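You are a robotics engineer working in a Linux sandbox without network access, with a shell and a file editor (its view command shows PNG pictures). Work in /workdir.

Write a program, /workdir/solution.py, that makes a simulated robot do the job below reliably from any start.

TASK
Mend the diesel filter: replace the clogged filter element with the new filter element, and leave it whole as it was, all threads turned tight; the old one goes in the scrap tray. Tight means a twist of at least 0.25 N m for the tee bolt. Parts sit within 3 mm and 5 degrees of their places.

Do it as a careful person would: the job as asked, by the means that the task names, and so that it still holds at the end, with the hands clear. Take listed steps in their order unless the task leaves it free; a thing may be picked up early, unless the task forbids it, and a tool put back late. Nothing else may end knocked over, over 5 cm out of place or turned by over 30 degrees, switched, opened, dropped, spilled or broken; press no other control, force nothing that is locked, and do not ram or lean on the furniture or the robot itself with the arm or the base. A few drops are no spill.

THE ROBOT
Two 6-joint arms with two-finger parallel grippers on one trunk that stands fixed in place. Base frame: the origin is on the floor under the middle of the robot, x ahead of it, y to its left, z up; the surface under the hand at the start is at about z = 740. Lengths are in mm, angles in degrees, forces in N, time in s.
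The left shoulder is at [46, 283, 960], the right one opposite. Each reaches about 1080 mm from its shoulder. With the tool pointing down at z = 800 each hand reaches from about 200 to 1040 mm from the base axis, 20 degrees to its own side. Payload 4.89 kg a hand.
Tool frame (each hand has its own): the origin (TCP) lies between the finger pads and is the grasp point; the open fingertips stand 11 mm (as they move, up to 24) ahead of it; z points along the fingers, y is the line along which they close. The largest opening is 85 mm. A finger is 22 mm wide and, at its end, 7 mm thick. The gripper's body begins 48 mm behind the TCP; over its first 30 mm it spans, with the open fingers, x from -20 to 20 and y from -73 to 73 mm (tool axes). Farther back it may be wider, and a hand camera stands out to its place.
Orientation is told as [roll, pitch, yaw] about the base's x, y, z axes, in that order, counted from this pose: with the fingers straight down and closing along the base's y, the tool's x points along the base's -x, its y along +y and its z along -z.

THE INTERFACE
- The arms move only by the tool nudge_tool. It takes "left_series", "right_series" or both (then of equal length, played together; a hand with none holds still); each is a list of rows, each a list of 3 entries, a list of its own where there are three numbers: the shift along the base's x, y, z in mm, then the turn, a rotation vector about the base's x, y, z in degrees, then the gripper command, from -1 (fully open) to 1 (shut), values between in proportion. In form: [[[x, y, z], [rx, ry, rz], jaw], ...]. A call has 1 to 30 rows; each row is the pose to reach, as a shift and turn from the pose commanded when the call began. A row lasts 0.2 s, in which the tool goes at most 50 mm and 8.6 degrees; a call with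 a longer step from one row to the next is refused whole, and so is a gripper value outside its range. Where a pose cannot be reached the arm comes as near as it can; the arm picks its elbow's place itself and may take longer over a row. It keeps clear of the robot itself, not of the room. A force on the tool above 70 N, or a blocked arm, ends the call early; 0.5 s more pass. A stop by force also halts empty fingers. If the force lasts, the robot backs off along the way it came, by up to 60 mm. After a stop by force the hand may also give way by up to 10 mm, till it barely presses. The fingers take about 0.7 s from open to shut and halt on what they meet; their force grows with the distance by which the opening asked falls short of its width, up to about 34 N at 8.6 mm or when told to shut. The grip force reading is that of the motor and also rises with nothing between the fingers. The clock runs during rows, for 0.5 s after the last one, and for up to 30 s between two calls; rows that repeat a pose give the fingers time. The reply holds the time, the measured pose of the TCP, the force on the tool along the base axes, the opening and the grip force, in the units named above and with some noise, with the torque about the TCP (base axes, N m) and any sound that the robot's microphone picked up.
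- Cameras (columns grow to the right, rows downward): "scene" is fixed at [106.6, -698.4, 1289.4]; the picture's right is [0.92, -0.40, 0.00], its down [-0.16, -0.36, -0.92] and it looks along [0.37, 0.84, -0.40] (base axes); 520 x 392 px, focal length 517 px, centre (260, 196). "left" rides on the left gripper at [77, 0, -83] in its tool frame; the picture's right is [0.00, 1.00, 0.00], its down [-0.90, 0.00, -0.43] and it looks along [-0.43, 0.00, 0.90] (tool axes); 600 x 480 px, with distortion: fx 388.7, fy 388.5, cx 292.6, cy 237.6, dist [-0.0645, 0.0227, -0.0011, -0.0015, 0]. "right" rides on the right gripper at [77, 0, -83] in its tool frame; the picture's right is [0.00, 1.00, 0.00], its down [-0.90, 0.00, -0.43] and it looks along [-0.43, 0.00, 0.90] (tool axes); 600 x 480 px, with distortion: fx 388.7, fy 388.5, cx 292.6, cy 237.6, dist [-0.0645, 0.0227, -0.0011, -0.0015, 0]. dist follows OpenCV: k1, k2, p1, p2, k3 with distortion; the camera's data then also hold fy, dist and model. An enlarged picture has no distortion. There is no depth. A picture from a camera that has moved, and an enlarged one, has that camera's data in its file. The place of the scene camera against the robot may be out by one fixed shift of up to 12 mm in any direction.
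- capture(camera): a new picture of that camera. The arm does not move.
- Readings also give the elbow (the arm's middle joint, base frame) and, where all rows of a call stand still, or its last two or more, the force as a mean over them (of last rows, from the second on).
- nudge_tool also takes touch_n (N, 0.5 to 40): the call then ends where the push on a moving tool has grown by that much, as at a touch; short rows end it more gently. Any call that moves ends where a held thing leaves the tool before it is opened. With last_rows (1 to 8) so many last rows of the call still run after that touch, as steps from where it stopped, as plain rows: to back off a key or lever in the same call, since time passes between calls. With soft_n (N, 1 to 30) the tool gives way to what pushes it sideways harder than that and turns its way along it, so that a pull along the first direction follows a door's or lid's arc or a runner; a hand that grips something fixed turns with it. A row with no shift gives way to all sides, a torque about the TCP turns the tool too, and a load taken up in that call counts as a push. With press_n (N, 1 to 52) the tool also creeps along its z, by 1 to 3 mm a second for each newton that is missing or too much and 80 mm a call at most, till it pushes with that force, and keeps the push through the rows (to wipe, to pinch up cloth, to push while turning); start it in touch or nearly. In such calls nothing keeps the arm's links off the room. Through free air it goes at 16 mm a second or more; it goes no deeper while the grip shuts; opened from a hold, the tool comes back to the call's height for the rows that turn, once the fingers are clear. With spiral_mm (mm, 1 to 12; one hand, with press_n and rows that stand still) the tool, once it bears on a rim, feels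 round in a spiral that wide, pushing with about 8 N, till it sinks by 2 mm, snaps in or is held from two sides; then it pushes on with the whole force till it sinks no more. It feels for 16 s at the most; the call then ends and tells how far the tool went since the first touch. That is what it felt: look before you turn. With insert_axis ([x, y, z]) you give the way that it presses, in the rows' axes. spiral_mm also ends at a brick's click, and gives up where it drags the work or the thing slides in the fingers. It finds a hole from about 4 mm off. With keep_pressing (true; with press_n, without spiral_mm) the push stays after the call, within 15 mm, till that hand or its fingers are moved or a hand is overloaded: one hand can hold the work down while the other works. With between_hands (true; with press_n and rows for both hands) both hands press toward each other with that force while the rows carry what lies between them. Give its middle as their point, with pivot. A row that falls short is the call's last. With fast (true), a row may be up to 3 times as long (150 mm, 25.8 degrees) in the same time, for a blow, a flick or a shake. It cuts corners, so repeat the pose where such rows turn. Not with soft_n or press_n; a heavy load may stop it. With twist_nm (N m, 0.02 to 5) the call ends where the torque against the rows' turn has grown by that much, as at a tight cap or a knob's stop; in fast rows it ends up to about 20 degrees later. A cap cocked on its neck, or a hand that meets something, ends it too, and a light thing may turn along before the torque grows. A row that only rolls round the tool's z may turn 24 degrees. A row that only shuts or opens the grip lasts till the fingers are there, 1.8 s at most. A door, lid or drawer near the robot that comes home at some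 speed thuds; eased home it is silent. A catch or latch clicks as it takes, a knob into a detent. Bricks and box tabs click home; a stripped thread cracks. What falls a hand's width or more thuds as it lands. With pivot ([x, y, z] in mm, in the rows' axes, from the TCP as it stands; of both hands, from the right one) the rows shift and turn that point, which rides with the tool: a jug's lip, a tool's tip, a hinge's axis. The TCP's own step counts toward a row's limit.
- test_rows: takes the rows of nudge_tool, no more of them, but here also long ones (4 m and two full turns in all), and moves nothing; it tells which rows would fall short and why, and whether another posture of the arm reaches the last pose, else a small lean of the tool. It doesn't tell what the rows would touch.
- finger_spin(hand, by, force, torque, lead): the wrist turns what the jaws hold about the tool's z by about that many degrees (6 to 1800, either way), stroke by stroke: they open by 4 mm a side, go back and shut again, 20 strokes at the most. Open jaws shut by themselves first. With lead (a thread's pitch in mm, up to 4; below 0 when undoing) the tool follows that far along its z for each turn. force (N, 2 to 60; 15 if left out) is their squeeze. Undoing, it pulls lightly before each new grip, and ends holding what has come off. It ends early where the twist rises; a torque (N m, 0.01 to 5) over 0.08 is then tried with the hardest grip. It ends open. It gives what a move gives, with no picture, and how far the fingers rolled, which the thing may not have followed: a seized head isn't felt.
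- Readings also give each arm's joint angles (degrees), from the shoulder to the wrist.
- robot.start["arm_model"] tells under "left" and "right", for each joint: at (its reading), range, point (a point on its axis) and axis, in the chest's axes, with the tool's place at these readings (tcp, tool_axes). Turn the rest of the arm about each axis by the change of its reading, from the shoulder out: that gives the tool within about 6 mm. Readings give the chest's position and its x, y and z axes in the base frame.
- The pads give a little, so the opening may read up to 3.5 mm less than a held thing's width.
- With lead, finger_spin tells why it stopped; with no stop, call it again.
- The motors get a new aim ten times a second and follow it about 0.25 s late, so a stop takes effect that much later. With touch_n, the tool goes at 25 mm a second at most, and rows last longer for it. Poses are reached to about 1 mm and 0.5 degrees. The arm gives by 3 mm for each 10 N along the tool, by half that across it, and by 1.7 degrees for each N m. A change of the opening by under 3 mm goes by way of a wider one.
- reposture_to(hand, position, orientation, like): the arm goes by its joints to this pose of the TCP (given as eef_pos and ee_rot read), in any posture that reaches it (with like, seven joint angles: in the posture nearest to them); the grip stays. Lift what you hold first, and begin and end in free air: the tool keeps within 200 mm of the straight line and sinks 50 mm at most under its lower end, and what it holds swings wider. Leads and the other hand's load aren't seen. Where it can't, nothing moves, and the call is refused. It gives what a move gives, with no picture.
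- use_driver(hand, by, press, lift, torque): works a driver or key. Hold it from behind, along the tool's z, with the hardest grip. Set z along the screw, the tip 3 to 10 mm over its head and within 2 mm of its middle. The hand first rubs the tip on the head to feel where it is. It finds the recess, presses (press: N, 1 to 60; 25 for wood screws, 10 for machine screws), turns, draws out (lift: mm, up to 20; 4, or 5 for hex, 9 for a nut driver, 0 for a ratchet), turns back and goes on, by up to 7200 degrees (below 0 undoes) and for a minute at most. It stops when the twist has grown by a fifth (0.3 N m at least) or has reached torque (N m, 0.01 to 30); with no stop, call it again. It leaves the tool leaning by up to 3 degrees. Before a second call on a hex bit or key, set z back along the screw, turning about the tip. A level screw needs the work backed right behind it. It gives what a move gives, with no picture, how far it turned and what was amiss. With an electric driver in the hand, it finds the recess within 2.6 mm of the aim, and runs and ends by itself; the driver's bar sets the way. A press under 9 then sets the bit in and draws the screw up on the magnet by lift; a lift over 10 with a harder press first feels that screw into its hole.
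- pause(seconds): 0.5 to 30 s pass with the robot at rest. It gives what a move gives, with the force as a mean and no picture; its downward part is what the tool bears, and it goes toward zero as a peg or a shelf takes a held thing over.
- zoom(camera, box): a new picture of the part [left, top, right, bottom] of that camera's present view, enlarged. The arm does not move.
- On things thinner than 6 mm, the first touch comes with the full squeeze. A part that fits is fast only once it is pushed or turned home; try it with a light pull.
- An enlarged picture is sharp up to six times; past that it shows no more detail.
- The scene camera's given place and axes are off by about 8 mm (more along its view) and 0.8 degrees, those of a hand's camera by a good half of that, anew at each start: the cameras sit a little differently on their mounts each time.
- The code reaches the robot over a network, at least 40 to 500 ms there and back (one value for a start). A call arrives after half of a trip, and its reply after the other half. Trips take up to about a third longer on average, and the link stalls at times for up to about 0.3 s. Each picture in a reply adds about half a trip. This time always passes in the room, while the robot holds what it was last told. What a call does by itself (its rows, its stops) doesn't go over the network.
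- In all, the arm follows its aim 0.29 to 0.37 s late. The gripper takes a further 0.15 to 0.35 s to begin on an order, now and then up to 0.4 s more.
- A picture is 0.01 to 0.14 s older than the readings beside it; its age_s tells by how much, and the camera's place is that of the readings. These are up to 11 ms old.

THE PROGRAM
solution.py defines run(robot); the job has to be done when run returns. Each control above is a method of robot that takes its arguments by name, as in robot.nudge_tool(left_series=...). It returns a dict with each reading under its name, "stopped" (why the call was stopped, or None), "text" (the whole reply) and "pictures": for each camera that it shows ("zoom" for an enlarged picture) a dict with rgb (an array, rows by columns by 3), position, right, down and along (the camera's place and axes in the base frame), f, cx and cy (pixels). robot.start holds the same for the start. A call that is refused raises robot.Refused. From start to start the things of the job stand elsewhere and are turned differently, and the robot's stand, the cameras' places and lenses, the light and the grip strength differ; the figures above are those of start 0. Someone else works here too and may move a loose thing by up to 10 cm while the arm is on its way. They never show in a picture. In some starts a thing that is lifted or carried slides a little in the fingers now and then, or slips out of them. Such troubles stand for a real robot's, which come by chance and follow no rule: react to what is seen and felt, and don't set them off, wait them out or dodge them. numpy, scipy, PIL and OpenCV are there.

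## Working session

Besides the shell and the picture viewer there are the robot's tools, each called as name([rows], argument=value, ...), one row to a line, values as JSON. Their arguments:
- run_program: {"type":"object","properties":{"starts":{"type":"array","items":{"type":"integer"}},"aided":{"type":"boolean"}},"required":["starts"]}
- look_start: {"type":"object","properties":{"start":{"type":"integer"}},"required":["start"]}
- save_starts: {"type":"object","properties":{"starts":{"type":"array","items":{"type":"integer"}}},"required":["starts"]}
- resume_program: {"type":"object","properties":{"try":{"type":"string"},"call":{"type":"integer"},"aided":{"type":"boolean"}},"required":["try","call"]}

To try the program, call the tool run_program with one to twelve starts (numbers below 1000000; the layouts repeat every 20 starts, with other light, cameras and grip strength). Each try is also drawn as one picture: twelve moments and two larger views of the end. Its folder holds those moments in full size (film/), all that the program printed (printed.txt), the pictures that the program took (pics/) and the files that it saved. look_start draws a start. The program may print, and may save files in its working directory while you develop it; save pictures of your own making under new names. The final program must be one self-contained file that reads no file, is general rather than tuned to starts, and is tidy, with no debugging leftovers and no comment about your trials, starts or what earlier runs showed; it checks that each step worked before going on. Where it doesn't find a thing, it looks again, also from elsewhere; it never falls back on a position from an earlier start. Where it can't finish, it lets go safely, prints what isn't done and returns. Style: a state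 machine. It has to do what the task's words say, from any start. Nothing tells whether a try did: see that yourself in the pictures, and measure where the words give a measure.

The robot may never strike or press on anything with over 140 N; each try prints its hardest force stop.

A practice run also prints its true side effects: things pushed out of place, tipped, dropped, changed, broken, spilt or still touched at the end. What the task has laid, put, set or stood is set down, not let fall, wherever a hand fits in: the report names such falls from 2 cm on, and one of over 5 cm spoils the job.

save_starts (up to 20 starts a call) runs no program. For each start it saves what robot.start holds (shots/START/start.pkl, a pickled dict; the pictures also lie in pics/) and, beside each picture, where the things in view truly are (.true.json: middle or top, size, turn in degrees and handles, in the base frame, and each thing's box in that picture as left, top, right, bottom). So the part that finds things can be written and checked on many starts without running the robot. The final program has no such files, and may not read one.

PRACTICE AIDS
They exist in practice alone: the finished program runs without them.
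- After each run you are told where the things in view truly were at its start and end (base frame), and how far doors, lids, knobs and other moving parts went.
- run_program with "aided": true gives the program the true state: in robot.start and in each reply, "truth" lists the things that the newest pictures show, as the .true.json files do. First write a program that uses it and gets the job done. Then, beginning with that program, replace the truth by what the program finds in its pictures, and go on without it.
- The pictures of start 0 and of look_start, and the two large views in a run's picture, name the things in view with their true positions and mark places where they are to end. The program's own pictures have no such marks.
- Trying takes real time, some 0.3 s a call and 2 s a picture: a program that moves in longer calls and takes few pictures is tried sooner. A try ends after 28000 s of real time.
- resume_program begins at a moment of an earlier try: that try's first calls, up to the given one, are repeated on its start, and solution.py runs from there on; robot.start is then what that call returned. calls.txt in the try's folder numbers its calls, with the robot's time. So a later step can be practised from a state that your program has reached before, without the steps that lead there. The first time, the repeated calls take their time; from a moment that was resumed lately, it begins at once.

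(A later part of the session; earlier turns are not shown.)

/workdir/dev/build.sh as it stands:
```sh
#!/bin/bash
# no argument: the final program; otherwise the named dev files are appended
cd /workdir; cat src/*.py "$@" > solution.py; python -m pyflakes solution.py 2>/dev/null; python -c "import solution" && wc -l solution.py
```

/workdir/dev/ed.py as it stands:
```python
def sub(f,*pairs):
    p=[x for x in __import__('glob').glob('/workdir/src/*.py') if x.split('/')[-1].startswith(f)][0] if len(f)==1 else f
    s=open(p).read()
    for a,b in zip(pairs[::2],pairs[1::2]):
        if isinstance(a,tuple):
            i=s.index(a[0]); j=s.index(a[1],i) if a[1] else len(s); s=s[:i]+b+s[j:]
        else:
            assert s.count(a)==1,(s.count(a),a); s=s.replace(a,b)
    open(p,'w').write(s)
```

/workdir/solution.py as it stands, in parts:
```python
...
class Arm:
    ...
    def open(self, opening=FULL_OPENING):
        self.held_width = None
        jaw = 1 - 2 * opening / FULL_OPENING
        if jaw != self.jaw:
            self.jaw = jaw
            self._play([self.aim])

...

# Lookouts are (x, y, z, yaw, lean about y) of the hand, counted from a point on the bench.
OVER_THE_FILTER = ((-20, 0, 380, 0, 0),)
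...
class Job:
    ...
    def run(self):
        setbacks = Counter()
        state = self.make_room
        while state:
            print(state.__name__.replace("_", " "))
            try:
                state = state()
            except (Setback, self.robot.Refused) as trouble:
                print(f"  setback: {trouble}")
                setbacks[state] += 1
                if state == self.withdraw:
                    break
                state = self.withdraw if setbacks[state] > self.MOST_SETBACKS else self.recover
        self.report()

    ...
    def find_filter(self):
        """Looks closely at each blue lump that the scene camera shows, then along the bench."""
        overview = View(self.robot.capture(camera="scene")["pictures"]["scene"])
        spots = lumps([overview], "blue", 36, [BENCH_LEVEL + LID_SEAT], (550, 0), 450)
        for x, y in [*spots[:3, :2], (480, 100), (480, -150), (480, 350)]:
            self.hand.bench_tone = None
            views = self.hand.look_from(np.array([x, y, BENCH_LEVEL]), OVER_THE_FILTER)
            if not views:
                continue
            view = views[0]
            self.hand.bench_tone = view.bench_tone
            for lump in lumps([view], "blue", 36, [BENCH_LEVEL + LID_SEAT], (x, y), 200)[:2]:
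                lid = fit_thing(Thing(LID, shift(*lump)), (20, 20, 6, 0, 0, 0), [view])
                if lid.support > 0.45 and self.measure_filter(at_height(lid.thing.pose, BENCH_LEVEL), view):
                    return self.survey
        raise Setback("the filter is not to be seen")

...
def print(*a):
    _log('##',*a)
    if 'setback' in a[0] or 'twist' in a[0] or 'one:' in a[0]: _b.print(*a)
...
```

run_program(starts=[623,624,625,626,627,628,629,630,631,632,633,634], aided=true)

```text
start 623: the program ran to its end; ended at 559 s after 257 calls; force stops 0; side effects: none; picture: runs/034_start623/film.png
truly, at the start (base frame, mm): new filter element middle [668.0, 41.0, 776.0], turned -158.0 degrees; filter lid middle [570.0, 90.0, 880.0], turned -90.0 degrees; tee bolt middle [570.0, 90.0, 887.0], turned -90.0 degrees; scrap tray top [420.0, -65.0, 744.0], turned -90.0 degrees; yellow plug middle [549.0, -187.0, 748.0], turned -90.0 degrees; scrap tray middle [420.0, -65.0, 752.0], turned -90.0 degrees; yellow plug middle [549.0, -283.0, 748.0], turned -90.0 degrees; yellow lead middle [435.0, -235.0, 743.0]; red plug middle [549.0, -352.0, 748.0], turned -90.0 degrees; leaflet middle [814.0, 90.0, 873.0], turned -90.0 degrees; feeder arm middle [409.0, 383.0, 773.0], turned -70.0 degrees
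truly, at the end (base frame, mm): filter lid middle [570.0, 90.0, 880.0], turned -90.0 degrees; tee bolt middle [570.0, 90.0, 887.0], turned 61.0 degrees; clogged filter element middle [420.0, -64.0, 780.0], turned -90.0 degrees; scrap tray top [420.0, -65.0, 744.0], turned -90.0 degrees; scrap tray middle [420.0, -65.0, 752.0], turned -90.0 degrees; yellow plug middle [549.0, -187.0, 748.0], turned -90.0 degrees; yellow lead middle [435.0, -235.0, 743.0]; red plug middle [549.0, -448.0, 748.0], turned -90.0 degrees; yellow plug middle [549.0, -283.0, 748.0], turned -90.0 degrees; red lead middle [436.0, -400.0, 743.0]
  it holds a twist of 0.66 N m
Done: the filter is mended.

start 624: the program ran to its end; ended at 621 s after 253 calls; force stops 0; side effects: none; picture: runs/034_start624/film.png
truly, at the start (base frame, mm): new filter element middle [460.0, -67.0, 776.0], turned -68.0 degrees; filter lid middle [470.0, 140.0, 880.0], turned -90.0 degrees; tee bolt middle [470.0, 140.0, 887.0], turned -90.0 degrees; scrap tray top [320.0, -15.0, 744.0], turned -90.0 degrees; yellow plug middle [448.0, -137.0, 748.0], turned -90.0 degrees; yellow plug middle [448.0, -233.0, 748.0], turned -90.0 degrees; jaw crown middle [525.0, 475.0, 750.0], turned -90.0 degrees; leaflet middle [693.0, 185.0, 873.0], turned -86.0 degrees; leaflet middle [714.0, 645.0, 873.0], turned -90.0 degrees; wiring chart middle [726.0, -350.0, 873.0], turned -90.0 degrees; red plug middle [448.0, -302.0, 748.0], turned -90.0 degrees; top nut middle [415.0, 475.0, 750.0], turned -90.0 degrees; scrap tray middle [320.0, -15.0, 752.0], turned -90.0 degrees; yellow lead middle [335.0, -185.0, 743.0]; feeder arm middle [309.0, 433.0, 773.0], turned -70.0 degrees; drive shaft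 middle [305.0, 518.0, 802.0], turned -90.0 degrees
truly, at the end (base frame, mm): filter lid middle [471.0, 140.0, 880.0], turned -90.0 degrees; tee bolt middle [470.0, 140.0, 887.0], turned 65.0 degrees; clogged filter element middle [321.0, -14.0, 780.0], turned -90.0 degrees; scrap tray top [320.0, -15.0, 744.0], turned -90.0 degrees; scrap tray middle [320.0, -15.0, 752.0], turned -90.0 degrees; yellow plug middle [448.0, -137.0, 748.0], turned -90.0 degrees; yellow lead middle [335.0, -185.0, 743.0]; red plug middle [448.0, -398.0, 748.0], turned -90.0 degrees; yellow plug middle [448.0, -233.0, 748.0], turned -90.0 degrees
  it holds a twist of 0.61 N m
Done: the filter is mended.

start 625: the program ran to its end; ended at 576 s after 253 calls; force stops 0; side effects: none; picture: runs/034_start625/film.png
truly, at the start (base frame, mm): new filter element middle [559.0, -10.0, 776.0], turned -33.0 degrees; filter lid middle [570.0, 190.0, 880.0], turned -90.0 degrees; tee bolt middle [570.0, 190.0, 887.0], turned -90.0 degrees; scrap tray top [420.0, 35.0, 744.0], turned -90.0 degrees; jaw crown middle [625.0, 525.0, 750.0], turned -90.0 degrees; leaflet middle [799.0, 242.0, 873.0], turned -84.0 degrees; top nut middle [515.0, 525.0, 750.0], turned -90.0 degrees; feeder arm middle [409.0, 483.0, 773.0], turned -70.0 degrees; drive shaft middle [405.0, 568.0, 802.0], turned -90.0 degrees; leaflet middle [814.0, 695.0, 873.0], turned -90.0 degrees; yellow plug middle [548.0, -87.0, 748.0], turned -90.0 degrees; yellow lead middle [435.0, -135.0, 743.0]
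truly, at the end (base frame, mm): filter lid middle [570.0, 190.0, 880.0], turned -90.0 degrees; tee bolt middle [570.0, 190.0, 887.0], turned 59.0 degrees; clogged filter element middle [420.0, 35.0, 780.0], turned -90.0 degrees; scrap tray middle [420.0, 35.0, 752.0], turned -90.0 degrees; yellow plug middle [548.0, -87.0, 748.0], turned -90.0 degrees; yellow lead middle [435.0, -135.0, 743.0]; yellow plug middle [548.0, -183.0, 748.0], turned -90.0 degrees
  it holds a twist of 0.66 N m
Done: the filter is mended.

start 626: the program ran to its end; ended at 560 s after 252 calls; force stops 0; side effects: none; picture: runs/034_start626/film.png
truly, at the start (base frame, mm): new filter element middle [566.0, -58.0, 776.0], turned 137.0 degrees; filter lid middle [570.0, 140.0, 880.0], turned -90.0 degrees; tee bolt middle [570.0, 140.0, 887.0], turned -90.0 degrees; scrap tray top [420.0, -15.0, 744.0], turned -90.0 degrees; yellow plug middle [548.0, -137.0, 748.0], turned -90.0 degrees; yellow plug middle [548.0, -233.0, 748.0], turned -90.0 degrees; red plug middle [548.0, -302.0, 748.0], turned -90.0 degrees; wiring chart middle [826.0, -350.0, 873.0], turned -90.0 degrees; yellow lead middle [435.0, -185.0, 743.0]; feeder arm middle [409.0, 433.0, 773.0], turned -70.0 degrees; scrap tray middle [420.0, -15.0, 752.0], turned -90.0 degrees; drive shaft middle [405.0, 518.0, 802.0], turned -90.0 degrees; red plug middle [548.0, -398.0, 748.0], turned -90.0 degrees; red lead middle [435.0, -350.0, 743.0]; top nut middle [515.0, 475.0, 750.0], turned -90.0 degrees; leaflet middle [799.0, 146.0, 873.0], turned -95.0 degrees
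truly, at the end (base frame, mm): filter lid middle [571.0, 140.0, 880.0], turned -90.0 degrees; tee bolt middle [570.0, 140.0, 887.0], turned 54.0 degrees; clogged filter element middle [420.0, -14.0, 780.0], turned -90.0 degrees; scrap tray top [420.0, -15.0, 744.0], turned -90.0 degrees; scrap tray middle [420.0, -15.0, 752.0], turned -90.0 degrees; yellow plug middle [548.0, -137.0, 748.0], turned -90.0 degrees; yellow lead middle [435.0, -185.0, 743.0]; yellow plug middle [548.0, -233.0, 748.0], turned -90.0 degrees; red plug middle [548.0, -398.0, 748.0], turned -90.0 degrees; red lead middle [435.0, -350.0, 743.0]
  it holds a twist of 0.63 N m
Done: the filter is mended.

start 627: the program ran to its end; ended at 583 s after 253 calls; force stops 0; side effects: none; picture: runs/034_start627/film.png
truly, at the start (base frame, mm): new filter element middle [554.0, -19.0, 776.0], turned 152.0 degrees; filter lid middle [520.0, 140.0, 880.0], turned -90.0 degrees; tee bolt middle [520.0, 140.0, 887.0], turned -90.0 degrees; scrap tray top [370.0, -15.0, 744.0], turned -90.0 degrees; yellow plug middle [498.0, -137.0, 748.0], turned -90.0 degrees; yellow plug middle [498.0, -233.0, 748.0], turned -90.0 degrees; red plug middle [498.0, -302.0, 748.0], turned -90.0 degrees; yellow lead middle [385.0, -185.0, 743.0]; wiring chart middle [776.0, -350.0, 873.0], turned -90.0 degrees; feeder arm middle [359.0, 433.0, 773.0], turned -70.0 degrees; scrap tray middle [370.0, -15.0, 752.0], turned -90.0 degrees; red plug middle [498.0, -398.0, 748.0], turned -90.0 degrees; drive shaft middle [355.0, 518.0, 802.0], turned -90.0 degrees; red lead middle [385.0, -350.0, 743.0]; top nut middle [465.0, 475.0, 750.0], turned -90.0 degrees
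truly, at the end (base frame, mm): filter lid middle [521.0, 139.0, 880.0], turned -90.0 degrees; tee bolt middle [520.0, 140.0, 887.0], turned 64.0 degrees; clogged filter element middle [370.0, -15.0, 780.0], turned -90.0 degrees; scrap tray top [370.0, -15.0, 744.0], turned -90.0 degrees; scrap tray middle [370.0, -15.0, 752.0], turned -90.0 degrees; yellow plug middle [498.0, -137.0, 748.0], turned -90.0 degrees; yellow lead middle [385.0, -185.0, 743.0]; red plug middle [498.0, -398.0, 748.0], turned -90.0 degrees; yellow plug middle [498.0, -233.0, 748.0], turned -90.0 degrees
  it holds a twist of 0.63 N m
Done: the filter is mended.

start 628: the program ran to its end; ended at 651 s after 253 calls; force stops 0; side effects: none; picture: runs/034_start628/film.png
truly, at the start (base frame, mm): new filter element middle [512.0, -43.0, 776.0], turned 173.0 degrees; filter lid middle [520.0, 140.0, 880.0], turned -90.0 degrees; tee bolt middle [520.0, 140.0, 887.0], turned -90.0 degrees; scrap tray top [370.0, -15.0, 744.0], turned -90.0 degrees; jaw crown middle [575.0, 475.0, 750.0], turned -90.0 degrees; top nut middle [465.0, 475.0, 750.0], turned -90.0 degrees; feeder arm middle [359.0, 433.0, 773.0], turned -70.0 degrees; drive shaft middle [355.0, 518.0, 802.0], turned -90.0 degrees; yellow plug middle [498.0, -137.0, 748.0], turned -90.0 degrees; parts block middle [355.0, 515.0, 763.0], turned -90.0 degrees; yellow plug middle [498.0, -233.0, 748.0], turned -90.0 degrees; leaflet middle [764.0, 645.0, 873.0], turned -90.0 degrees; thrust washer middle [355.0, 590.0, 764.0], turned -90.0 degrees; leaflet middle [750.0, 121.0, 873.0], turned -90.0 degrees; yellow lead middle [385.0, -185.0, 743.0]; scrap tray middle [370.0, -15.0, 752.0], turned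 -90.0 degrees
truly, at the end (base frame, mm): filter lid middle [521.0, 140.0, 880.0], turned -90.0 degrees; tee bolt middle [520.0, 140.0, 887.0], turned 63.0 degrees; clogged filter element middle [369.0, -15.0, 780.0], turned -90.0 degrees; scrap tray top [370.0, -15.0, 744.0], turned -90.0 degrees; scrap tray middle [370.0, -15.0, 752.0], turned -90.0 degrees; yellow plug middle [498.0, -137.0, 748.0], turned -90.0 degrees; yellow lead middle [385.0, -185.0, 743.0]; red plug middle [498.0, -398.0, 748.0], turned -90.0 degrees; yellow plug middle [498.0, -233.0, 748.0], turned -90.0 degrees
  it holds a twist of 0.64 N m
Done: the filter is mended.

start 629: the program ran to its end; ended at 657 s after 275 calls; force stops 0; side effects: none; picture: runs/034_start629/film.png
truly, at the start (base frame, mm): new filter element middle [540.0, -100.0, 776.0], turned -32.0 degrees; filter lid middle [470.0, 90.0, 880.0], turned -90.0 degrees; tee bolt middle [470.0, 90.0, 887.0], turned -90.0 degrees; scrap tray top [320.0, -65.0, 744.0], turned -90.0 degrees; yellow plug middle [448.0, -187.0, 748.0], turned -90.0 degrees; yellow plug middle [448.0, -283.0, 748.0], turned -90.0 degrees; leaflet middle [717.0, 125.0, 873.0], turned -93.0 degrees; wiring chart middle [726.0, -400.0, 873.0], turned -90.0 degrees; feeder arm middle [309.0, 383.0, 773.0], turned -70.0 degrees; red plug middle [448.0, -352.0, 748.0], turned -90.0 degrees; jaw crown middle [525.0, 425.0, 750.0], turned -90.0 degrees; top nut middle [415.0, 425.0, 750.0], turned -90.0 degrees
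truly, at the end (base frame, mm): filter lid middle [471.0, 90.0, 880.0], turned -90.0 degrees; tee bolt middle [470.0, 90.0, 887.0], turned 64.0 degrees; clogged filter element middle [321.0, -65.0, 780.0], turned -90.0 degrees; scrap tray top [320.0, -65.0, 744.0], turned -90.0 degrees; scrap tray middle [320.0, -65.0, 752.0], turned -90.0 degrees; yellow plug middle [448.0, -187.0, 748.0], turned -90.0 degrees; yellow lead middle [335.0, -235.0, 743.0]; red plug middle [448.0, -448.0, 748.0], turned -90.0 degrees; yellow plug middle [448.0, -283.0, 748.0], turned -90.0 degrees; red plug middle [448.0, -352.0, 748.0], turned -90.0 degrees; wiring chart middle [726.0, -400.0, 873.0], turned -90.0 degrees; red lead middle [335.0, -400.0, 743.0]
  setback: the new element is no longer where it was
  it holds a twist of 0.65 N m
Done: the filter is mended.

start 630: the program ran to its end; ended at 592 s after 253 calls; force stops 0; side effects: none; picture: runs/034_start630/film.png
truly, at the start (base frame, mm): new filter element middle [465.0, -121.0, 776.0], turned 107.0 degrees; filter lid middle [470.0, 90.0, 880.0], turned -90.0 degrees; tee bolt middle [470.0, 90.0, 887.0], turned -90.0 degrees; scrap tray top [320.0, -65.0, 744.0], turned -90.0 degrees; feeder arm middle [309.0, 383.0, 773.0], turned -70.0 degrees; drive shaft middle [305.0, 468.0, 802.0], turned -90.0 degrees; top nut middle [415.0, 425.0, 750.0], turned -90.0 degrees; jaw crown middle [525.0, 425.0, 750.0], turned -90.0 degrees; yellow plug middle [448.0, -187.0, 748.0], turned -90.0 degrees; leaflet middle [687.0, 81.0, 873.0], turned -91.0 degrees
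truly, at the end (base frame, mm): filter lid middle [469.0, 90.0, 880.0], turned -90.0 degrees; tee bolt middle [470.0, 90.0, 887.0], turned 63.0 degrees; clogged filter element middle [320.0, -64.0, 780.0], turned -90.0 degrees; scrap tray middle [320.0, -65.0, 752.0], turned -90.0 degrees; yellow plug middle [448.0, -187.0, 748.0], turned -90.0 degrees; yellow lead middle [335.0, -235.0, 743.0]; red plug middle [448.0, -448.0, 748.0], turned -90.0 degrees; yellow plug middle [448.0, -283.0, 748.0], turned -90.0 degrees; red plug middle [448.0, -352.0, 748.0], turned -90.0 degrees; wiring chart middle [726.0, -400.0, 873.0], turned -90.0 degrees; red lead middle [335.0, -400.0, 743.0]
  it holds a twist of 0.61 N m
Done: the filter is mended.

start 631: the program ran to its end; ended at 656 s after 289 calls; force stops 0; side effects: none; picture: runs/034_start631/film.png
truly, at the start (base frame, mm): new filter element middle [454.0, -124.0, 776.0], turned -132.0 degrees; filter lid middle [470.0, 40.0, 880.0], turned -90.0 degrees; tee bolt middle [470.0, 40.0, 887.0], turned -90.0 degrees; scrap tray top [320.0, -115.0, 744.0], turned -90.0 degrees; wiring chart middle [726.0, -450.0, 873.0], turned -90.0 degrees; yellow plug middle [448.0, -237.0, 748.0], turned -90.0 degrees; leaflet middle [667.0, 89.0, 873.0], turned -77.0 degrees; jaw crown middle [525.0, 375.0, 750.0], turned -90.0 degrees; feeder arm middle [309.0, 333.0, 773.0], turned -70.0 degrees; top nut middle [415.0, 375.0, 750.0], turned -90.0 degrees; drive shaft middle [305.0, 418.0, 802.0], turned -90.0 degrees
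truly, at the end (base frame, mm): filter lid middle [471.0, 40.0, 880.0], turned -89.0 degrees; tee bolt middle [470.0, 40.0, 887.0], turned -121.0 degrees; clogged filter element middle [320.0, -116.0, 780.0], turned -90.0 degrees; scrap tray top [320.0, -115.0, 744.0], turned -90.0 degrees; scrap tray middle [320.0, -115.0, 752.0], turned -90.0 degrees; yellow plug middle [448.0, -237.0, 748.0], turned -90.0 degrees; yellow lead middle [335.0, -285.0, 743.0]; red plug middle [448.0, -498.0, 748.0], turned -90.0 degrees; red plug middle [448.0, -402.0, 748.0], turned -90.0 degrees; yellow plug middle [448.0, -333.0, 748.0], turned -90.0 degrees; red lead middle [335.0, -450.0, 743.0]; wiring chart middle [726.0, -450.0, 873.0], turned -90.0 degrees
  setback: something holds the lid back
  it holds a twist of 0.63 N m
Done: the filter is mended.

start 632: the program ran to its end; ended at 645 s after 289 calls; force stops 0; side effects: none; picture: runs/034_start632/film.png
truly, at the start (base frame, mm): new filter element middle [551.0, -93.0, 776.0], turned -37.0 degrees; filter lid middle [470.0, 90.0, 880.0], turned -90.0 degrees; tee bolt middle [470.0, 90.0, 887.0], turned -90.0 degrees; scrap tray top [320.0, -65.0, 744.0], turned -90.0 degrees; leaflet middle [714.0, 595.0, 873.0], turned -90.0 degrees; jaw crown middle [525.0, 425.0, 750.0], turned -90.0 degrees; leaflet middle [714.0, 90.0, 873.0], turned -90.0 degrees; yellow plug middle [448.0, -187.0, 748.0], turned -90.0 degrees
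truly, at the end (base frame, mm): filter lid middle [469.0, 90.0, 880.0], turned -90.0 degrees; tee bolt middle [470.0, 90.0, 887.0], turned -121.0 degrees; clogged filter element middle [320.0, -65.0, 780.0], turned -90.0 degrees; scrap tray top [320.0, -65.0, 744.0], turned -90.0 degrees; scrap tray middle [320.0, -65.0, 752.0], turned -90.0 degrees; yellow plug middle [448.0, -187.0, 748.0], turned -90.0 degrees; yellow lead middle [335.0, -235.0, 743.0]; red plug middle [448.0, -448.0, 748.0], turned -90.0 degrees; yellow plug middle [448.0, -283.0, 748.0], turned -90.0 degrees; red plug middle [448.0, -352.0, 748.0], turned -90.0 degrees
  setback: something holds the lid back
  it holds a twist of 0.67 N m
Done: the filter is mended.

start 633: the program ran to its end; ended at 584 s after 274 calls; force stops 0; side effects: none; picture: runs/034_start633/film.png
truly, at the start (base frame, mm): new filter element middle [549.0, -57.0, 776.0], turned -83.0 degrees; filter lid middle [470.0, 90.0, 880.0], turned -90.0 degrees; tee bolt middle [470.0, 90.0, 887.0], turned -90.0 degrees; scrap tray top [320.0, -65.0, 744.0], turned -90.0 degrees; jaw crown middle [525.0, 425.0, 750.0], turned -90.0 degrees; top nut middle [415.0, 425.0, 750.0], turned -90.0 degrees; leaflet middle [701.0, 86.0, 873.0], turned -91.0 degrees; leaflet middle [714.0, 595.0, 873.0], turned -90.0 degrees; yellow plug middle [448.0, -187.0, 748.0], turned -90.0 degrees; yellow plug middle [448.0, -283.0, 748.0], turned -90.0 degrees
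truly, at the end (base frame, mm): filter lid middle [470.0, 91.0, 880.0], turned -90.0 degrees; tee bolt middle [470.0, 90.0, 887.0], turned 61.0 degrees; clogged filter element middle [320.0, -64.0, 780.0], turned -90.0 degrees; scrap tray middle [320.0, -65.0, 752.0], turned -90.0 degrees; yellow plug middle [448.0, -187.0, 748.0], turned -90.0 degrees; yellow lead middle [335.0, -235.0, 743.0]; red plug middle [448.0, -448.0, 748.0], turned -90.0 degrees; yellow plug middle [448.0, -283.0, 748.0], turned -90.0 degrees; red plug middle [448.0, -352.0, 748.0], turned -90.0 degrees; red lead middle [335.0, -400.0, 743.0]; wiring chart middle [726.0, -400.0, 873.0], turned -90.0 degrees
  setback: the new element is no longer where it was
  it holds a twist of 0.61 N m
Done: the filter is mended.

start 634: the program ran to its end; ended at 561 s after 255 calls; force stops 0; side effects: none; picture: runs/034_start634/film.png
truly, at the start (base frame, mm): new filter element middle [467.0, -71.0, 776.0], turned -112.0 degrees; filter lid middle [470.0, 90.0, 880.0], turned -90.0 degrees; tee bolt middle [470.0, 90.0, 887.0], turned -90.0 degrees; scrap tray top [320.0, -65.0, 744.0], turned -90.0 degrees; yellow plug middle [448.0, -187.0, 748.0], turned -90.0 degrees; leaflet middle [693.0, 85.0, 873.0], turned -98.0 degrees; wiring chart middle [726.0, -400.0, 873.0], turned -90.0 degrees; yellow plug middle [448.0, -283.0, 748.0], turned -90.0 degrees; red plug middle [448.0, -352.0, 748.0], turned -90.0 degrees; feeder arm middle [309.0, 383.0, 773.0], turned -70.0 degrees; yellow lead middle [335.0, -235.0, 743.0]; jaw crown middle [525.0, 425.0, 750.0], turned -90.0 degrees
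truly, at the end (base frame, mm): filter lid middle [471.0, 90.0, 880.0], turned -90.0 degrees; tee bolt middle [470.0, 90.0, 887.0], turned 66.0 degrees; clogged filter element middle [320.0, -65.0, 780.0], turned -90.0 degrees; scrap tray top [320.0, -65.0, 744.0], turned -90.0 degrees; scrap tray middle [320.0, -65.0, 752.0], turned -90.0 degrees; yellow plug middle [448.0, -187.0, 748.0], turned -90.0 degrees; yellow lead middle [335.0, -235.0, 743.0]; red plug middle [448.0, -448.0, 748.0], turned -90.0 degrees; yellow plug middle [448.0, -283.0, 748.0], turned -90.0 degrees; red plug middle [448.0, -352.0, 748.0], turned -90.0 degrees; red lead middle [335.0, -400.0, 743.0]; wiring chart middle [726.0, -400.0, 873.0], turned -90.0 degrees
  it holds a twist of 0.64 N m
Done: the filter is mended.
```

```bash
cd /workdir && python - <<'E'
exec(open('dev/ed.py').read())
sub('g','''            except (Setback, self.robot.Refused) as trouble:
''','''            except Exception as trouble:    # whatever it is, the hand must not be left holding a part
''','''        for x, y in [*spots[:3, :2], (480, 100), (480, -150), (480, 350)]:
''','''        for x, y in [*spots[:3, :2], *ALONG_THE_BENCH]:
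''','''# Lookouts are''','''ALONG_THE_BENCH = [(500, y) for y in (0, 220, -220, 440)]     # places from which to search it

# Lookouts are''')
E
dev/build.sh; python -m pyflakes solution.py; awk 'length>120{print FILENAME": "FNR": "length}' solution.py; grep -n -i "truth\|open(\"\|open('\|pickle\|trial\|start [0-9]\|debug\|TODO\|earlier" solution.py; python - <<'E'
import ast,re
s=open('/workdir/solution.py').read()
t=ast.parse(s)
names=[n.name for n in ast.walk(t) if isinstance(n,(ast.FunctionDef,ast.ClassDef))]+[x.id for n in t.body if isinstance(n,ast.Assign) for g in n.targets for x in ast.walk(g) if isinstance(x,ast.Name)]+re.findall(r'self\.(\w+)',s)
print('used once:',sorted({n for n in names if len(re.findall(r'\b'+n+r'\b',s))<2}))
E
cp solution.py dev/final_035.py; md5sum solution.py
```

```text
1406 solution.py
used once: []
9de166ef9fb453e76e20391cf2c3334a  solution.py
python3.13: No module named pyflakes
```

```bash
cd /workdir && python - <<'E'
import ast,dis,builtins,re,types,solution
s=open('solution.py').read()
used=set()
def walk(c):
    for i in dis.get_instructions(c):
        if i.opname=='LOAD_GLOBAL':
            used.add(i.argval)
            if not hasattr(solution,i.argval) and not hasattr(builtins,i.argval): print('undefined',i.argval,c.co_name)
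    for k in c.co_consts:
        if isinstance(k,types.CodeType): walk(k)
walk(compile(s,'s','exec'))
t=ast.parse(s)
for n in t.body:
    if isinstance(n,(ast.Import,ast.ImportFrom)):
        for a in n.names:
            x=a.asname or a.name
            if len(re.findall(r'\b'+x+r'\b',s))<2: print('unused import',x)
for f in ast.walk(t):
    if isinstance(f,ast.FunctionDef):
        st={n.id for n in ast.walk(f) if isinstance(n,ast.Name) and isinstance(n.ctx,ast.Store)}|{a.arg for a in f.args.args}
        ld={n.id for n in ast.walk(f) if isinstance(n,ast.Name) and isinstance(n.ctx,ast.Load)}
        if st-ld-{'_','self'}: print('unused in',f.name,st-ld-{'_','self'})
attrs=set(re.findall(r'\b(?:self|arm|hand|scene|view|clutter)\.(\w+)',s))
defined={n.name for n in ast.walk(t) if isinstance(n,ast.FunctionDef)}|{n.attr for n in ast.walk(t) if isinstance(n,ast.Attribute) and isinstance(n.ctx,ast.Store)}|{n.id for n in ast.walk(t) if isinstance(n,ast.Name) and isinstance(n.ctx,ast.Store)}
print('unknown attributes:',attrs-defined)
E
```

```text
unknown attributes: set()
```

run_program(starts=[1000,1001,1002,1003,1004,1005,1006,1007,1008,1009])

```text
start 1000: the program ran to its end; ended at 545 s after 254 calls; force stops 0; side effects: none; picture: runs/035_start1000/film.png
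truly, at the start (base frame, mm): new filter element middle [445.0, -117.0, 776.0], turned 174.0 degrees; filter lid middle [470.0, 90.0, 880.0], turned -90.0 degrees; tee bolt middle [470.0, 90.0, 887.0], turned -90.0 degrees; scrap tray top [320.0, -65.0, 744.0], turned -90.0 degrees; wiring chart middle [726.0, -400.0, 873.0], turned -90.0 degrees; yellow plug middle [448.0, -187.0, 748.0], turned -90.0 degrees; yellow plug middle [448.0, -283.0, 748.0], turned -90.0 degrees; leaflet middle [714.0, 595.0, 873.0], turned -90.0 degrees; jaw crown middle [525.0, 425.0, 750.0], turned -90.0 degrees; red plug middle [448.0, -352.0, 748.0], turned -90.0 degrees; leaflet middle [728.0, 96.0, 873.0], turned -90.0 degrees; yellow lead middle [335.0, -235.0, 743.0]; red plug middle [448.0, -448.0, 748.0], turned -90.0 degrees
truly, at the end (base frame, mm): filter lid middle [471.0, 90.0, 880.0], turned -90.0 degrees; tee bolt middle [470.0, 90.0, 887.0], turned 63.0 degrees; clogged filter element middle [319.0, -65.0, 780.0], turned -90.0 degrees; scrap tray top [320.0, -65.0, 744.0], turned -90.0 degrees; scrap tray middle [320.0, -65.0, 752.0], turned -90.0 degrees; yellow plug middle [448.0, -187.0, 748.0], turned -90.0 degrees; yellow lead middle [335.0, -235.0, 743.0]; red plug middle [448.0, -448.0, 748.0], turned -90.0 degrees; yellow plug middle [448.0, -283.0, 748.0], turned -90.0 degrees; red plug middle [448.0, -352.0, 748.0], turned -90.0 degrees; red lead middle [335.0, -400.0, 743.0]; wiring chart middle [726.0, -400.0, 873.0], turned -90.0 degrees
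make room
find filter
survey
unscrew bolt
set lid aside
scrap clogged element
fit new element
put lid on
tighten bolt
  it holds a twist of 0.61 N m
inspect
survey
withdraw
Done: the filter is mended.

start 1001: the program ran to its end; ended at 613 s after 273 calls; force stops 0; side effects: none; picture: runs/035_start1001/film.png
truly, at the start (base frame, mm): new filter element middle [475.0, -100.0, 776.0], turned -171.0 degrees; filter lid middle [470.0, 90.0, 880.0], turned -90.0 degrees; tee bolt middle [470.0, 90.0, 887.0], turned -90.0 degrees; scrap tray top [320.0, -65.0, 744.0], turned -90.0 degrees; yellow plug middle [448.0, -187.0, 748.0], turned -90.0 degrees; leaflet middle [697.0, 120.0, 873.0], turned -87.0 degrees; yellow plug middle [448.0, -283.0, 748.0], turned -90.0 degrees; wiring chart middle [726.0, -400.0, 873.0], turned -90.0 degrees; red plug middle [448.0, -352.0, 748.0], turned -90.0 degrees; yellow lead middle [335.0, -235.0, 743.0]
truly, at the end (base frame, mm): filter lid middle [471.0, 90.0, 880.0], turned -90.0 degrees; tee bolt middle [470.0, 90.0, 887.0], turned 62.0 degrees; clogged filter element middle [320.0, -65.0, 780.0], turned -90.0 degrees; scrap tray top [320.0, -65.0, 744.0], turned -90.0 degrees; scrap tray middle [320.0, -65.0, 752.0], turned -90.0 degrees; yellow plug middle [448.0, -187.0, 748.0], turned -90.0 degrees; yellow lead middle [335.0, -235.0, 743.0]; red plug middle [448.0, -448.0, 748.0], turned -90.0 degrees; yellow plug middle [448.0, -283.0, 748.0], turned -90.0 degrees; red plug middle [448.0, -352.0, 748.0], turned -90.0 degrees; red lead middle [335.0, -400.0, 743.0]; wiring chart middle [726.0, -400.0, 873.0], turned -90.0 degrees
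make room
find filter
survey
unscrew bolt
set lid aside
scrap clogged element
fit new element
  setback: the new element is no longer where it was
recover
survey
fit new element
put lid on
tighten bolt
  it holds a twist of 0.62 N m
inspect
survey
withdraw
Done: the filter is mended.

start 1002: the program ran to its end; ended at 1017 s after 364 calls; force stops 0; side effects: none; picture: runs/035_start1002/film.png
truly, at the start (base frame, mm): new filter element middle [443.0, -74.0, 776.0], turned 107.0 degrees; filter lid middle [470.0, 90.0, 880.0], turned -90.0 degrees; tee bolt middle [470.0, 90.0, 887.0], turned -90.0 degrees; scrap tray top [320.0, -65.0, 744.0], turned -90.0 degrees; wiring chart middle [726.0, -400.0, 873.0], turned -90.0 degrees; leaflet middle [695.0, 134.0, 873.0], turned -82.0 degrees; jaw crown middle [525.0, 425.0, 750.0], turned -90.0 degrees; leaflet middle [714.0, 595.0, 873.0], turned -90.0 degrees; yellow plug middle [448.0, -283.0, 748.0], turned -90.0 degrees; yellow plug middle [448.0, -187.0, 748.0], turned -90.0 degrees; top nut middle [415.0, 425.0, 750.0], turned -90.0 degrees; feeder arm middle [309.0, 383.0, 773.0], turned -70.0 degrees
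truly, at the end (base frame, mm): new filter element middle [443.0, -74.0, 776.0], turned 107.0 degrees; filter lid middle [557.0, -83.0, 780.0], turned -38.0 degrees; tee bolt middle [562.0, -92.0, 772.0], turned -145.0 degrees; clogged filter element middle [470.0, 90.0, 856.0], turned -90.0 degrees; scrap tray top [320.0, -65.0, 744.0], turned -90.0 degrees; leaflet middle [695.0, 134.0, 873.0], turned -82.0 degrees; red plug middle [448.0, -448.0, 748.0], turned -90.0 degrees; yellow plug middle [448.0, -187.0, 748.0], turned -90.0 degrees; red plug middle [448.0, -352.0, 748.0], turned -90.0 degrees; red lead middle [335.0, -400.0, 743.0]; wiring chart middle [726.0, -400.0, 873.0], turned -90.0 degrees
make room
find filter
survey
unscrew bolt
set lid aside
  setback: the part slipped out of the fingers
recover
survey
set lid aside
  setback: the bolt is not to be seen in the lid
recover
survey
set lid aside
  setback: the bolt is not to be seen in the lid
recover
survey
set lid aside
  setback: the lid is not upright yet
recover
survey
set lid aside
  setback: the hand met something on its way to the lid
recover
survey
  setback: the bolt is not to be seen
recover
survey
  setback: the bolt is not to be seen
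recover
survey
set lid aside
  setback: the hand met something on its way to the lid
recover
survey
set lid aside
  setback: the hand met something on its way to the lid
withdraw
Not done: the clogged element is not in the scrap tray; the new element is not in the housing; the lid is not back on; the tee bolt has not been tightened

start 1003: the program ran to its end; ended at 586 s after 255 calls; force stops 0; side effects: none; picture: runs/035_start1003/film.png
truly, at the start (base frame, mm): new filter element middle [668.0, 41.0, 776.0], turned -158.0 degrees; filter lid middle [570.0, 90.0, 880.0], turned -90.0 degrees; tee bolt middle [570.0, 90.0, 887.0], turned -90.0 degrees; scrap tray top [420.0, -65.0, 744.0], turned -90.0 degrees; feeder arm middle [409.0, 383.0, 773.0], turned -70.0 degrees; leaflet middle [814.0, 90.0, 873.0], turned -90.0 degrees; jaw crown middle [625.0, 425.0, 750.0], turned -90.0 degrees; top nut middle [515.0, 425.0, 750.0], turned -90.0 degrees; drive shaft middle [405.0, 468.0, 802.0], turned -90.0 degrees; scrap tray middle [420.0, -65.0, 752.0], turned -90.0 degrees; yellow plug middle [548.0, -187.0, 748.0], turned -90.0 degrees; yellow lead middle [435.0, -235.0, 743.0]; parts block middle [405.0, 465.0, 763.0], turned -90.0 degrees
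truly, at the end (base frame, mm): filter lid middle [570.0, 91.0, 880.0], turned -89.0 degrees; tee bolt middle [570.0, 90.0, 887.0], turned 64.0 degrees; clogged filter element middle [421.0, -66.0, 780.0], turned -90.0 degrees; scrap tray top [420.0, -65.0, 744.0], turned -90.0 degrees; scrap tray middle [420.0, -65.0, 752.0], turned -90.0 degrees; yellow plug middle [548.0, -187.0, 748.0], turned -90.0 degrees; yellow lead middle [435.0, -235.0, 743.0]; red plug middle [548.0, -448.0, 748.0], turned -90.0 degrees; yellow plug middle [548.0, -283.0, 748.0], turned -90.0 degrees; red lead middle [435.0, -400.0, 743.0]
make room
find filter
survey
unscrew bolt
set lid aside
scrap clogged element
fit new element
put lid on
tighten bolt
  it holds a twist of 0.62 N m
inspect
survey
withdraw
Done: the filter is mended.

start 1004: the program ran to its end; ended at 629 s after 262 calls; force stops 0; side effects: none; picture: runs/035_start1004/film.png
truly, at the start (base frame, mm): new filter element middle [460.0, -67.0, 776.0], turned -68.0 degrees; filter lid middle [470.0, 140.0, 880.0], turned -90.0 degrees; tee bolt middle [470.0, 140.0, 887.0], turned -90.0 degrees; scrap tray top [320.0, -15.0, 744.0], turned -90.0 degrees; leaflet middle [693.0, 185.0, 873.0], turned -86.0 degrees; yellow plug middle [448.0, -137.0, 748.0], turned -90.0 degrees; yellow plug middle [448.0, -233.0, 748.0], turned -90.0 degrees; jaw crown middle [525.0, 475.0, 750.0], turned -90.0 degrees; top nut middle [415.0, 475.0, 750.0], turned -90.0 degrees; wiring chart middle [726.0, -350.0, 873.0], turned -90.0 degrees; red plug middle [448.0, -302.0, 748.0], turned -90.0 degrees; yellow lead middle [335.0, -185.0, 743.0]; scrap tray middle [320.0, -15.0, 752.0], turned -90.0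 degrees
truly, at the end (base frame, mm): filter lid middle [470.0, 139.0, 880.0], turned -90.0 degrees; tee bolt middle [470.0, 140.0, 887.0], turned 56.0 degrees; clogged filter element middle [320.0, -15.0, 780.0], turned -90.0 degrees; scrap tray top [320.0, -15.0, 744.0], turned -90.0 degrees; scrap tray middle [320.0, -15.0, 752.0], turned -90.0 degrees; yellow plug middle [448.0, -137.0, 748.0], turned -90.0 degrees; yellow lead middle [335.0, -185.0, 743.0]; red plug middle [448.0, -398.0, 748.0], turned -90.0 degrees; yellow plug middle [448.0, -233.0, 748.0], turned -90.0 degrees
make room
find filter
survey
unscrew bolt
set lid aside
scrap clogged element
fit new element
put lid on
tighten bolt
  it holds a twist of 0.60 N m
inspect
survey
withdraw
Done: the filter is mended.

start 1005: the program ran to its end; ended at 540 s after 254 calls; force stops 0; side effects: none; picture: runs/035_start1005/film.png
truly, at the start (base frame, mm): new filter element middle [559.0, -10.0, 776.0], turned -33.0 degrees; filter lid middle [570.0, 190.0, 880.0], turned -90.0 degrees; tee bolt middle [570.0, 190.0, 887.0], turned -90.0 degrees; scrap tray top [420.0, 35.0, 744.0], turned -90.0 degrees; feeder arm middle [409.0, 483.0, 773.0], turned -70.0 degrees; drive shaft middle [405.0, 568.0, 802.0], turned -90.0 degrees; yellow plug middle [548.0, -183.0, 748.0], turned -90.0 degrees; yellow plug middle [548.0, -87.0, 748.0], turned -90.0 degrees; top nut middle [515.0, 525.0, 750.0], turned -90.0 degrees; red plug middle [548.0, -252.0, 748.0], turned -90.0 degrees; jaw crown middle [625.0, 525.0, 750.0], turned -90.0 degrees; yellow lead middle [435.0, -135.0, 743.0]; parts block middle [405.0, 565.0, 763.0], turned -90.0 degrees; red lead middle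 [435.0, -300.0, 743.0]; red plug middle [548.0, -348.0, 748.0], turned -90.0 degrees; scrap tray middle [420.0, 35.0, 752.0], turned -90.0 degrees
truly, at the end (base frame, mm): filter lid middle [571.0, 190.0, 880.0], turned -90.0 degrees; tee bolt middle [570.0, 190.0, 887.0], turned 58.0 degrees; clogged filter element middle [420.0, 35.0, 780.0], turned -90.0 degrees; scrap tray top [420.0, 35.0, 744.0], turned -90.0 degrees; scrap tray middle [420.0, 35.0, 752.0], turned -90.0 degrees; yellow plug middle [548.0, -87.0, 748.0], turned -90.0 degrees; yellow lead middle [435.0, -135.0, 743.0]; yellow plug middle [548.0, -183.0, 748.0], turned -90.0 degrees
make room
find filter
survey
unscrew bolt
set lid aside
scrap clogged element
fit new element
put lid on
tighten bolt
  it holds a twist of 0.60 N m
inspect
survey
withdraw
Done: the filter is mended.

start 1006: the program ran to its end; ended at 624 s after 255 calls; force stops 0; side effects: none; picture: runs/035_start1006/film.png
truly, at the start (base frame, mm): new filter element middle [566.0, -58.0, 776.0], turned 137.0 degrees; filter lid middle [570.0, 140.0, 880.0], turned -90.0 degrees; tee bolt middle [570.0, 140.0, 887.0], turned -90.0 degrees; scrap tray top [420.0, -15.0, 744.0], turned -90.0 degrees; yellow plug middle [548.0, -233.0, 748.0], turned -90.0 degrees; yellow plug middle [548.0, -137.0, 748.0], turned -90.0 degrees; yellow lead middle [435.0, -185.0, 743.0]; red plug middle [548.0, -302.0, 748.0], turned -90.0 degrees; red lead middle [435.0, -350.0, 743.0]; red plug middle [548.0, -398.0, 748.0], turned -90.0 degrees; scrap tray middle [420.0, -15.0, 752.0], turned -90.0 degrees; jaw crown middle [625.0, 475.0, 750.0], turned -90.0 degrees; wiring chart middle [826.0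, -350.0, 873.0], turned -90.0 degrees; feeder arm middle [409.0, 433.0, 773.0], turned -70.0 degrees; top nut middle [515.0, 475.0, 750.0], turned -90.0 degrees; leaflet middle [799.0, 146.0, 873.0], turned -95.0 degrees
truly, at the end (base frame, mm): filter lid middle [570.0, 141.0, 880.0], turned -89.0 degrees; tee bolt middle [570.0, 140.0, 887.0], turned 60.0 degrees; clogged filter element middle [420.0, -14.0, 780.0], turned -90.0 degrees; scrap tray top [420.0, -15.0, 744.0], turned -90.0 degrees; scrap tray middle [420.0, -15.0, 752.0], turned -90.0 degrees; yellow plug middle [548.0, -137.0, 748.0], turned -90.0 degrees; yellow lead middle [435.0, -185.0, 743.0]; yellow plug middle [548.0, -233.0, 748.0], turned -90.0 degrees; red plug middle [548.0, -398.0, 748.0], turned -90.0 degrees; red lead middle [435.0, -350.0, 743.0]
make room
find filter
survey
unscrew bolt
set lid aside
scrap clogged element
fit new element
put lid on
tighten bolt
  it holds a twist of 0.65 N m
inspect
survey
withdraw
Done: the filter is mended.

start 1007: the program ran to its end; ended at 599 s after 275 calls; force stops 0; side effects: none; picture: runs/035_start1007/film.png
truly, at the start (base frame, mm): new filter element middle [554.0, -19.0, 776.0], turned 152.0 degrees; filter lid middle [520.0, 140.0, 880.0], turned -90.0 degrees; tee bolt middle [520.0, 140.0, 887.0], turned -90.0 degrees; scrap tray top [370.0, -15.0, 744.0], turned -90.0 degrees; drive shaft middle [355.0, 518.0, 802.0], turned -90.0 degrees; jaw crown middle [575.0, 475.0, 750.0], turned -90.0 degrees; yellow plug middle [498.0, -137.0, 748.0], turned -90.0 degrees; feeder arm middle [359.0, 433.0, 773.0], turned -70.0 degrees; top nut middle [465.0, 475.0, 750.0], turned -90.0 degrees
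truly, at the end (base frame, mm): filter lid middle [519.0, 140.0, 880.0], turned -90.0 degrees; tee bolt middle [520.0, 140.0, 887.0], turned 64.0 degrees; clogged filter element middle [371.0, -15.0, 780.0], turned -91.0 degrees; scrap tray top [370.0, -15.0, 744.0], turned -90.0 degrees; scrap tray middle [370.0, -15.0, 752.0], turned -90.0 degrees; yellow plug middle [498.0, -137.0, 748.0], turned -90.0 degrees; yellow lead middle [385.0, -185.0, 743.0]; red plug middle [498.0, -398.0, 748.0], turned -90.0 degrees; yellow plug middle [498.0, -233.0, 748.0], turned -90.0 degrees
make room
find filter
survey
unscrew bolt
set lid aside
scrap clogged element
  setback: the part slipped out of the fingers
recover
survey
scrap clogged element
fit new element
put lid on
tighten bolt
  it holds a twist of 0.66 N m
inspect
survey
withdraw
Done: the filter is mended.

start 1008: the program ran to its end; ended at 574 s after 255 calls; force stops 0; side effects: none; picture: runs/035_start1008/film.png
truly, at the start (base frame, mm): new filter element middle [512.0, -43.0, 776.0], turned 173.0 degrees; filter lid middle [520.0, 140.0, 880.0], turned -90.0 degrees; tee bolt middle [520.0, 140.0, 887.0], turned -90.0 degrees; scrap tray top [370.0, -15.0, 744.0], turned -90.0 degrees; yellow plug middle [498.0, -137.0, 748.0], turned -90.0 degrees; yellow plug middle [498.0, -233.0, 748.0], turned -90.0 degrees; red plug middle [498.0, -302.0, 748.0], turned -90.0 degrees; yellow lead middle [385.0, -185.0, 743.0]; wiring chart middle [776.0, -350.0, 873.0], turned -90.0 degrees; scrap tray middle [370.0, -15.0, 752.0], turned -90.0 degrees; leaflet middle [750.0, 121.0, 873.0], turned -90.0 degrees; jaw crown middle [575.0, 475.0, 750.0], turned -90.0 degrees; red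 plug middle [498.0, -398.0, 748.0], turned -90.0 degrees; red lead middle [385.0, -350.0, 743.0]; top nut middle [465.0, 475.0, 750.0], turned -90.0 degrees
truly, at the end (base frame, mm): filter lid middle [519.0, 140.0, 880.0], turned -89.0 degrees; tee bolt middle [520.0, 140.0, 887.0], turned 50.0 degrees; clogged filter element middle [370.0, -15.0, 780.0], turned -90.0 degrees; scrap tray top [370.0, -15.0, 744.0], turned -90.0 degrees; scrap tray middle [370.0, -15.0, 752.0], turned -90.0 degrees; yellow plug middle [498.0, -137.0, 748.0], turned -90.0 degrees; yellow lead middle [385.0, -185.0, 743.0]; red plug middle [498.0, -398.0, 748.0], turned -90.0 degrees; yellow plug middle [498.0, -233.0, 748.0], turned -90.0 degrees
make room
find filter
survey
unscrew bolt
set lid aside
scrap clogged element
fit new element
put lid on
tighten bolt
  it holds a twist of 0.66 N m
inspect
survey
withdraw
Done: the filter is mended.

start 1009: the program ran to its end; ended at 550 s after 253 calls; force stops 0; side effects: none; picture: runs/035_start1009/film.png
truly, at the start (base frame, mm): new filter element middle [540.0, -100.0, 776.0], turned -32.0 degrees; filter lid middle [470.0, 90.0, 880.0], turned -90.0 degrees; tee bolt middle [470.0, 90.0, 887.0], turned -90.0 degrees; scrap tray top [320.0, -65.0, 744.0], turned -90.0 degrees; leaflet middle [717.0, 125.0, 873.0], turned -93.0 degrees; yellow plug middle [448.0, -187.0, 748.0], turned -90.0 degrees; jaw crown middle [525.0, 425.0, 750.0], turned -90.0 degrees; yellow plug middle [448.0, -283.0, 748.0], turned -90.0 degrees; top nut middle [415.0, 425.0, 750.0], turned -90.0 degrees; wiring chart middle [726.0, -400.0, 873.0], turned -90.0 degrees; red plug middle [448.0, -352.0, 748.0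], turned -90.0 degrees; yellow lead middle [335.0, -235.0, 743.0]; feeder arm middle [309.0, 383.0, 773.0], turned -70.0 degrees; scrap tray middle [320.0, -65.0, 752.0], turned -90.0 degrees; leaflet middle [714.0, 595.0, 873.0], turned -90.0 degrees; drive shaft middle [305.0, 468.0, 802.0], turned -90.0 degrees
truly, at the end (base frame, mm): filter lid middle [471.0, 90.0, 880.0], turned -90.0 degrees; tee bolt middle [470.0, 90.0, 887.0], turned 69.0 degrees; clogged filter element middle [320.0, -65.0, 780.0], turned -90.0 degrees; scrap tray top [320.0, -65.0, 744.0], turned -90.0 degrees; scrap tray middle [320.0, -65.0, 752.0], turned -90.0 degrees; yellow plug middle [448.0, -187.0, 748.0], turned -90.0 degrees; yellow lead middle [335.0, -235.0, 743.0]; red plug middle [448.0, -448.0, 748.0], turned -90.0 degrees; yellow plug middle [448.0, -283.0, 748.0], turned -90.0 degrees; red plug middle [448.0, -352.0, 748.0], turned -90.0 degrees; red lead middle [335.0, -400.0, 743.0]; wiring chart middle [726.0, -400.0, 873.0], turned -90.0 degrees
make room
find filter
survey
unscrew bolt
set lid aside
scrap clogged element
fit new element
put lid on
tighten bolt
  it holds a twist of 0.65 N m
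inspect
survey
withdraw
Done: the filter is mended.
```

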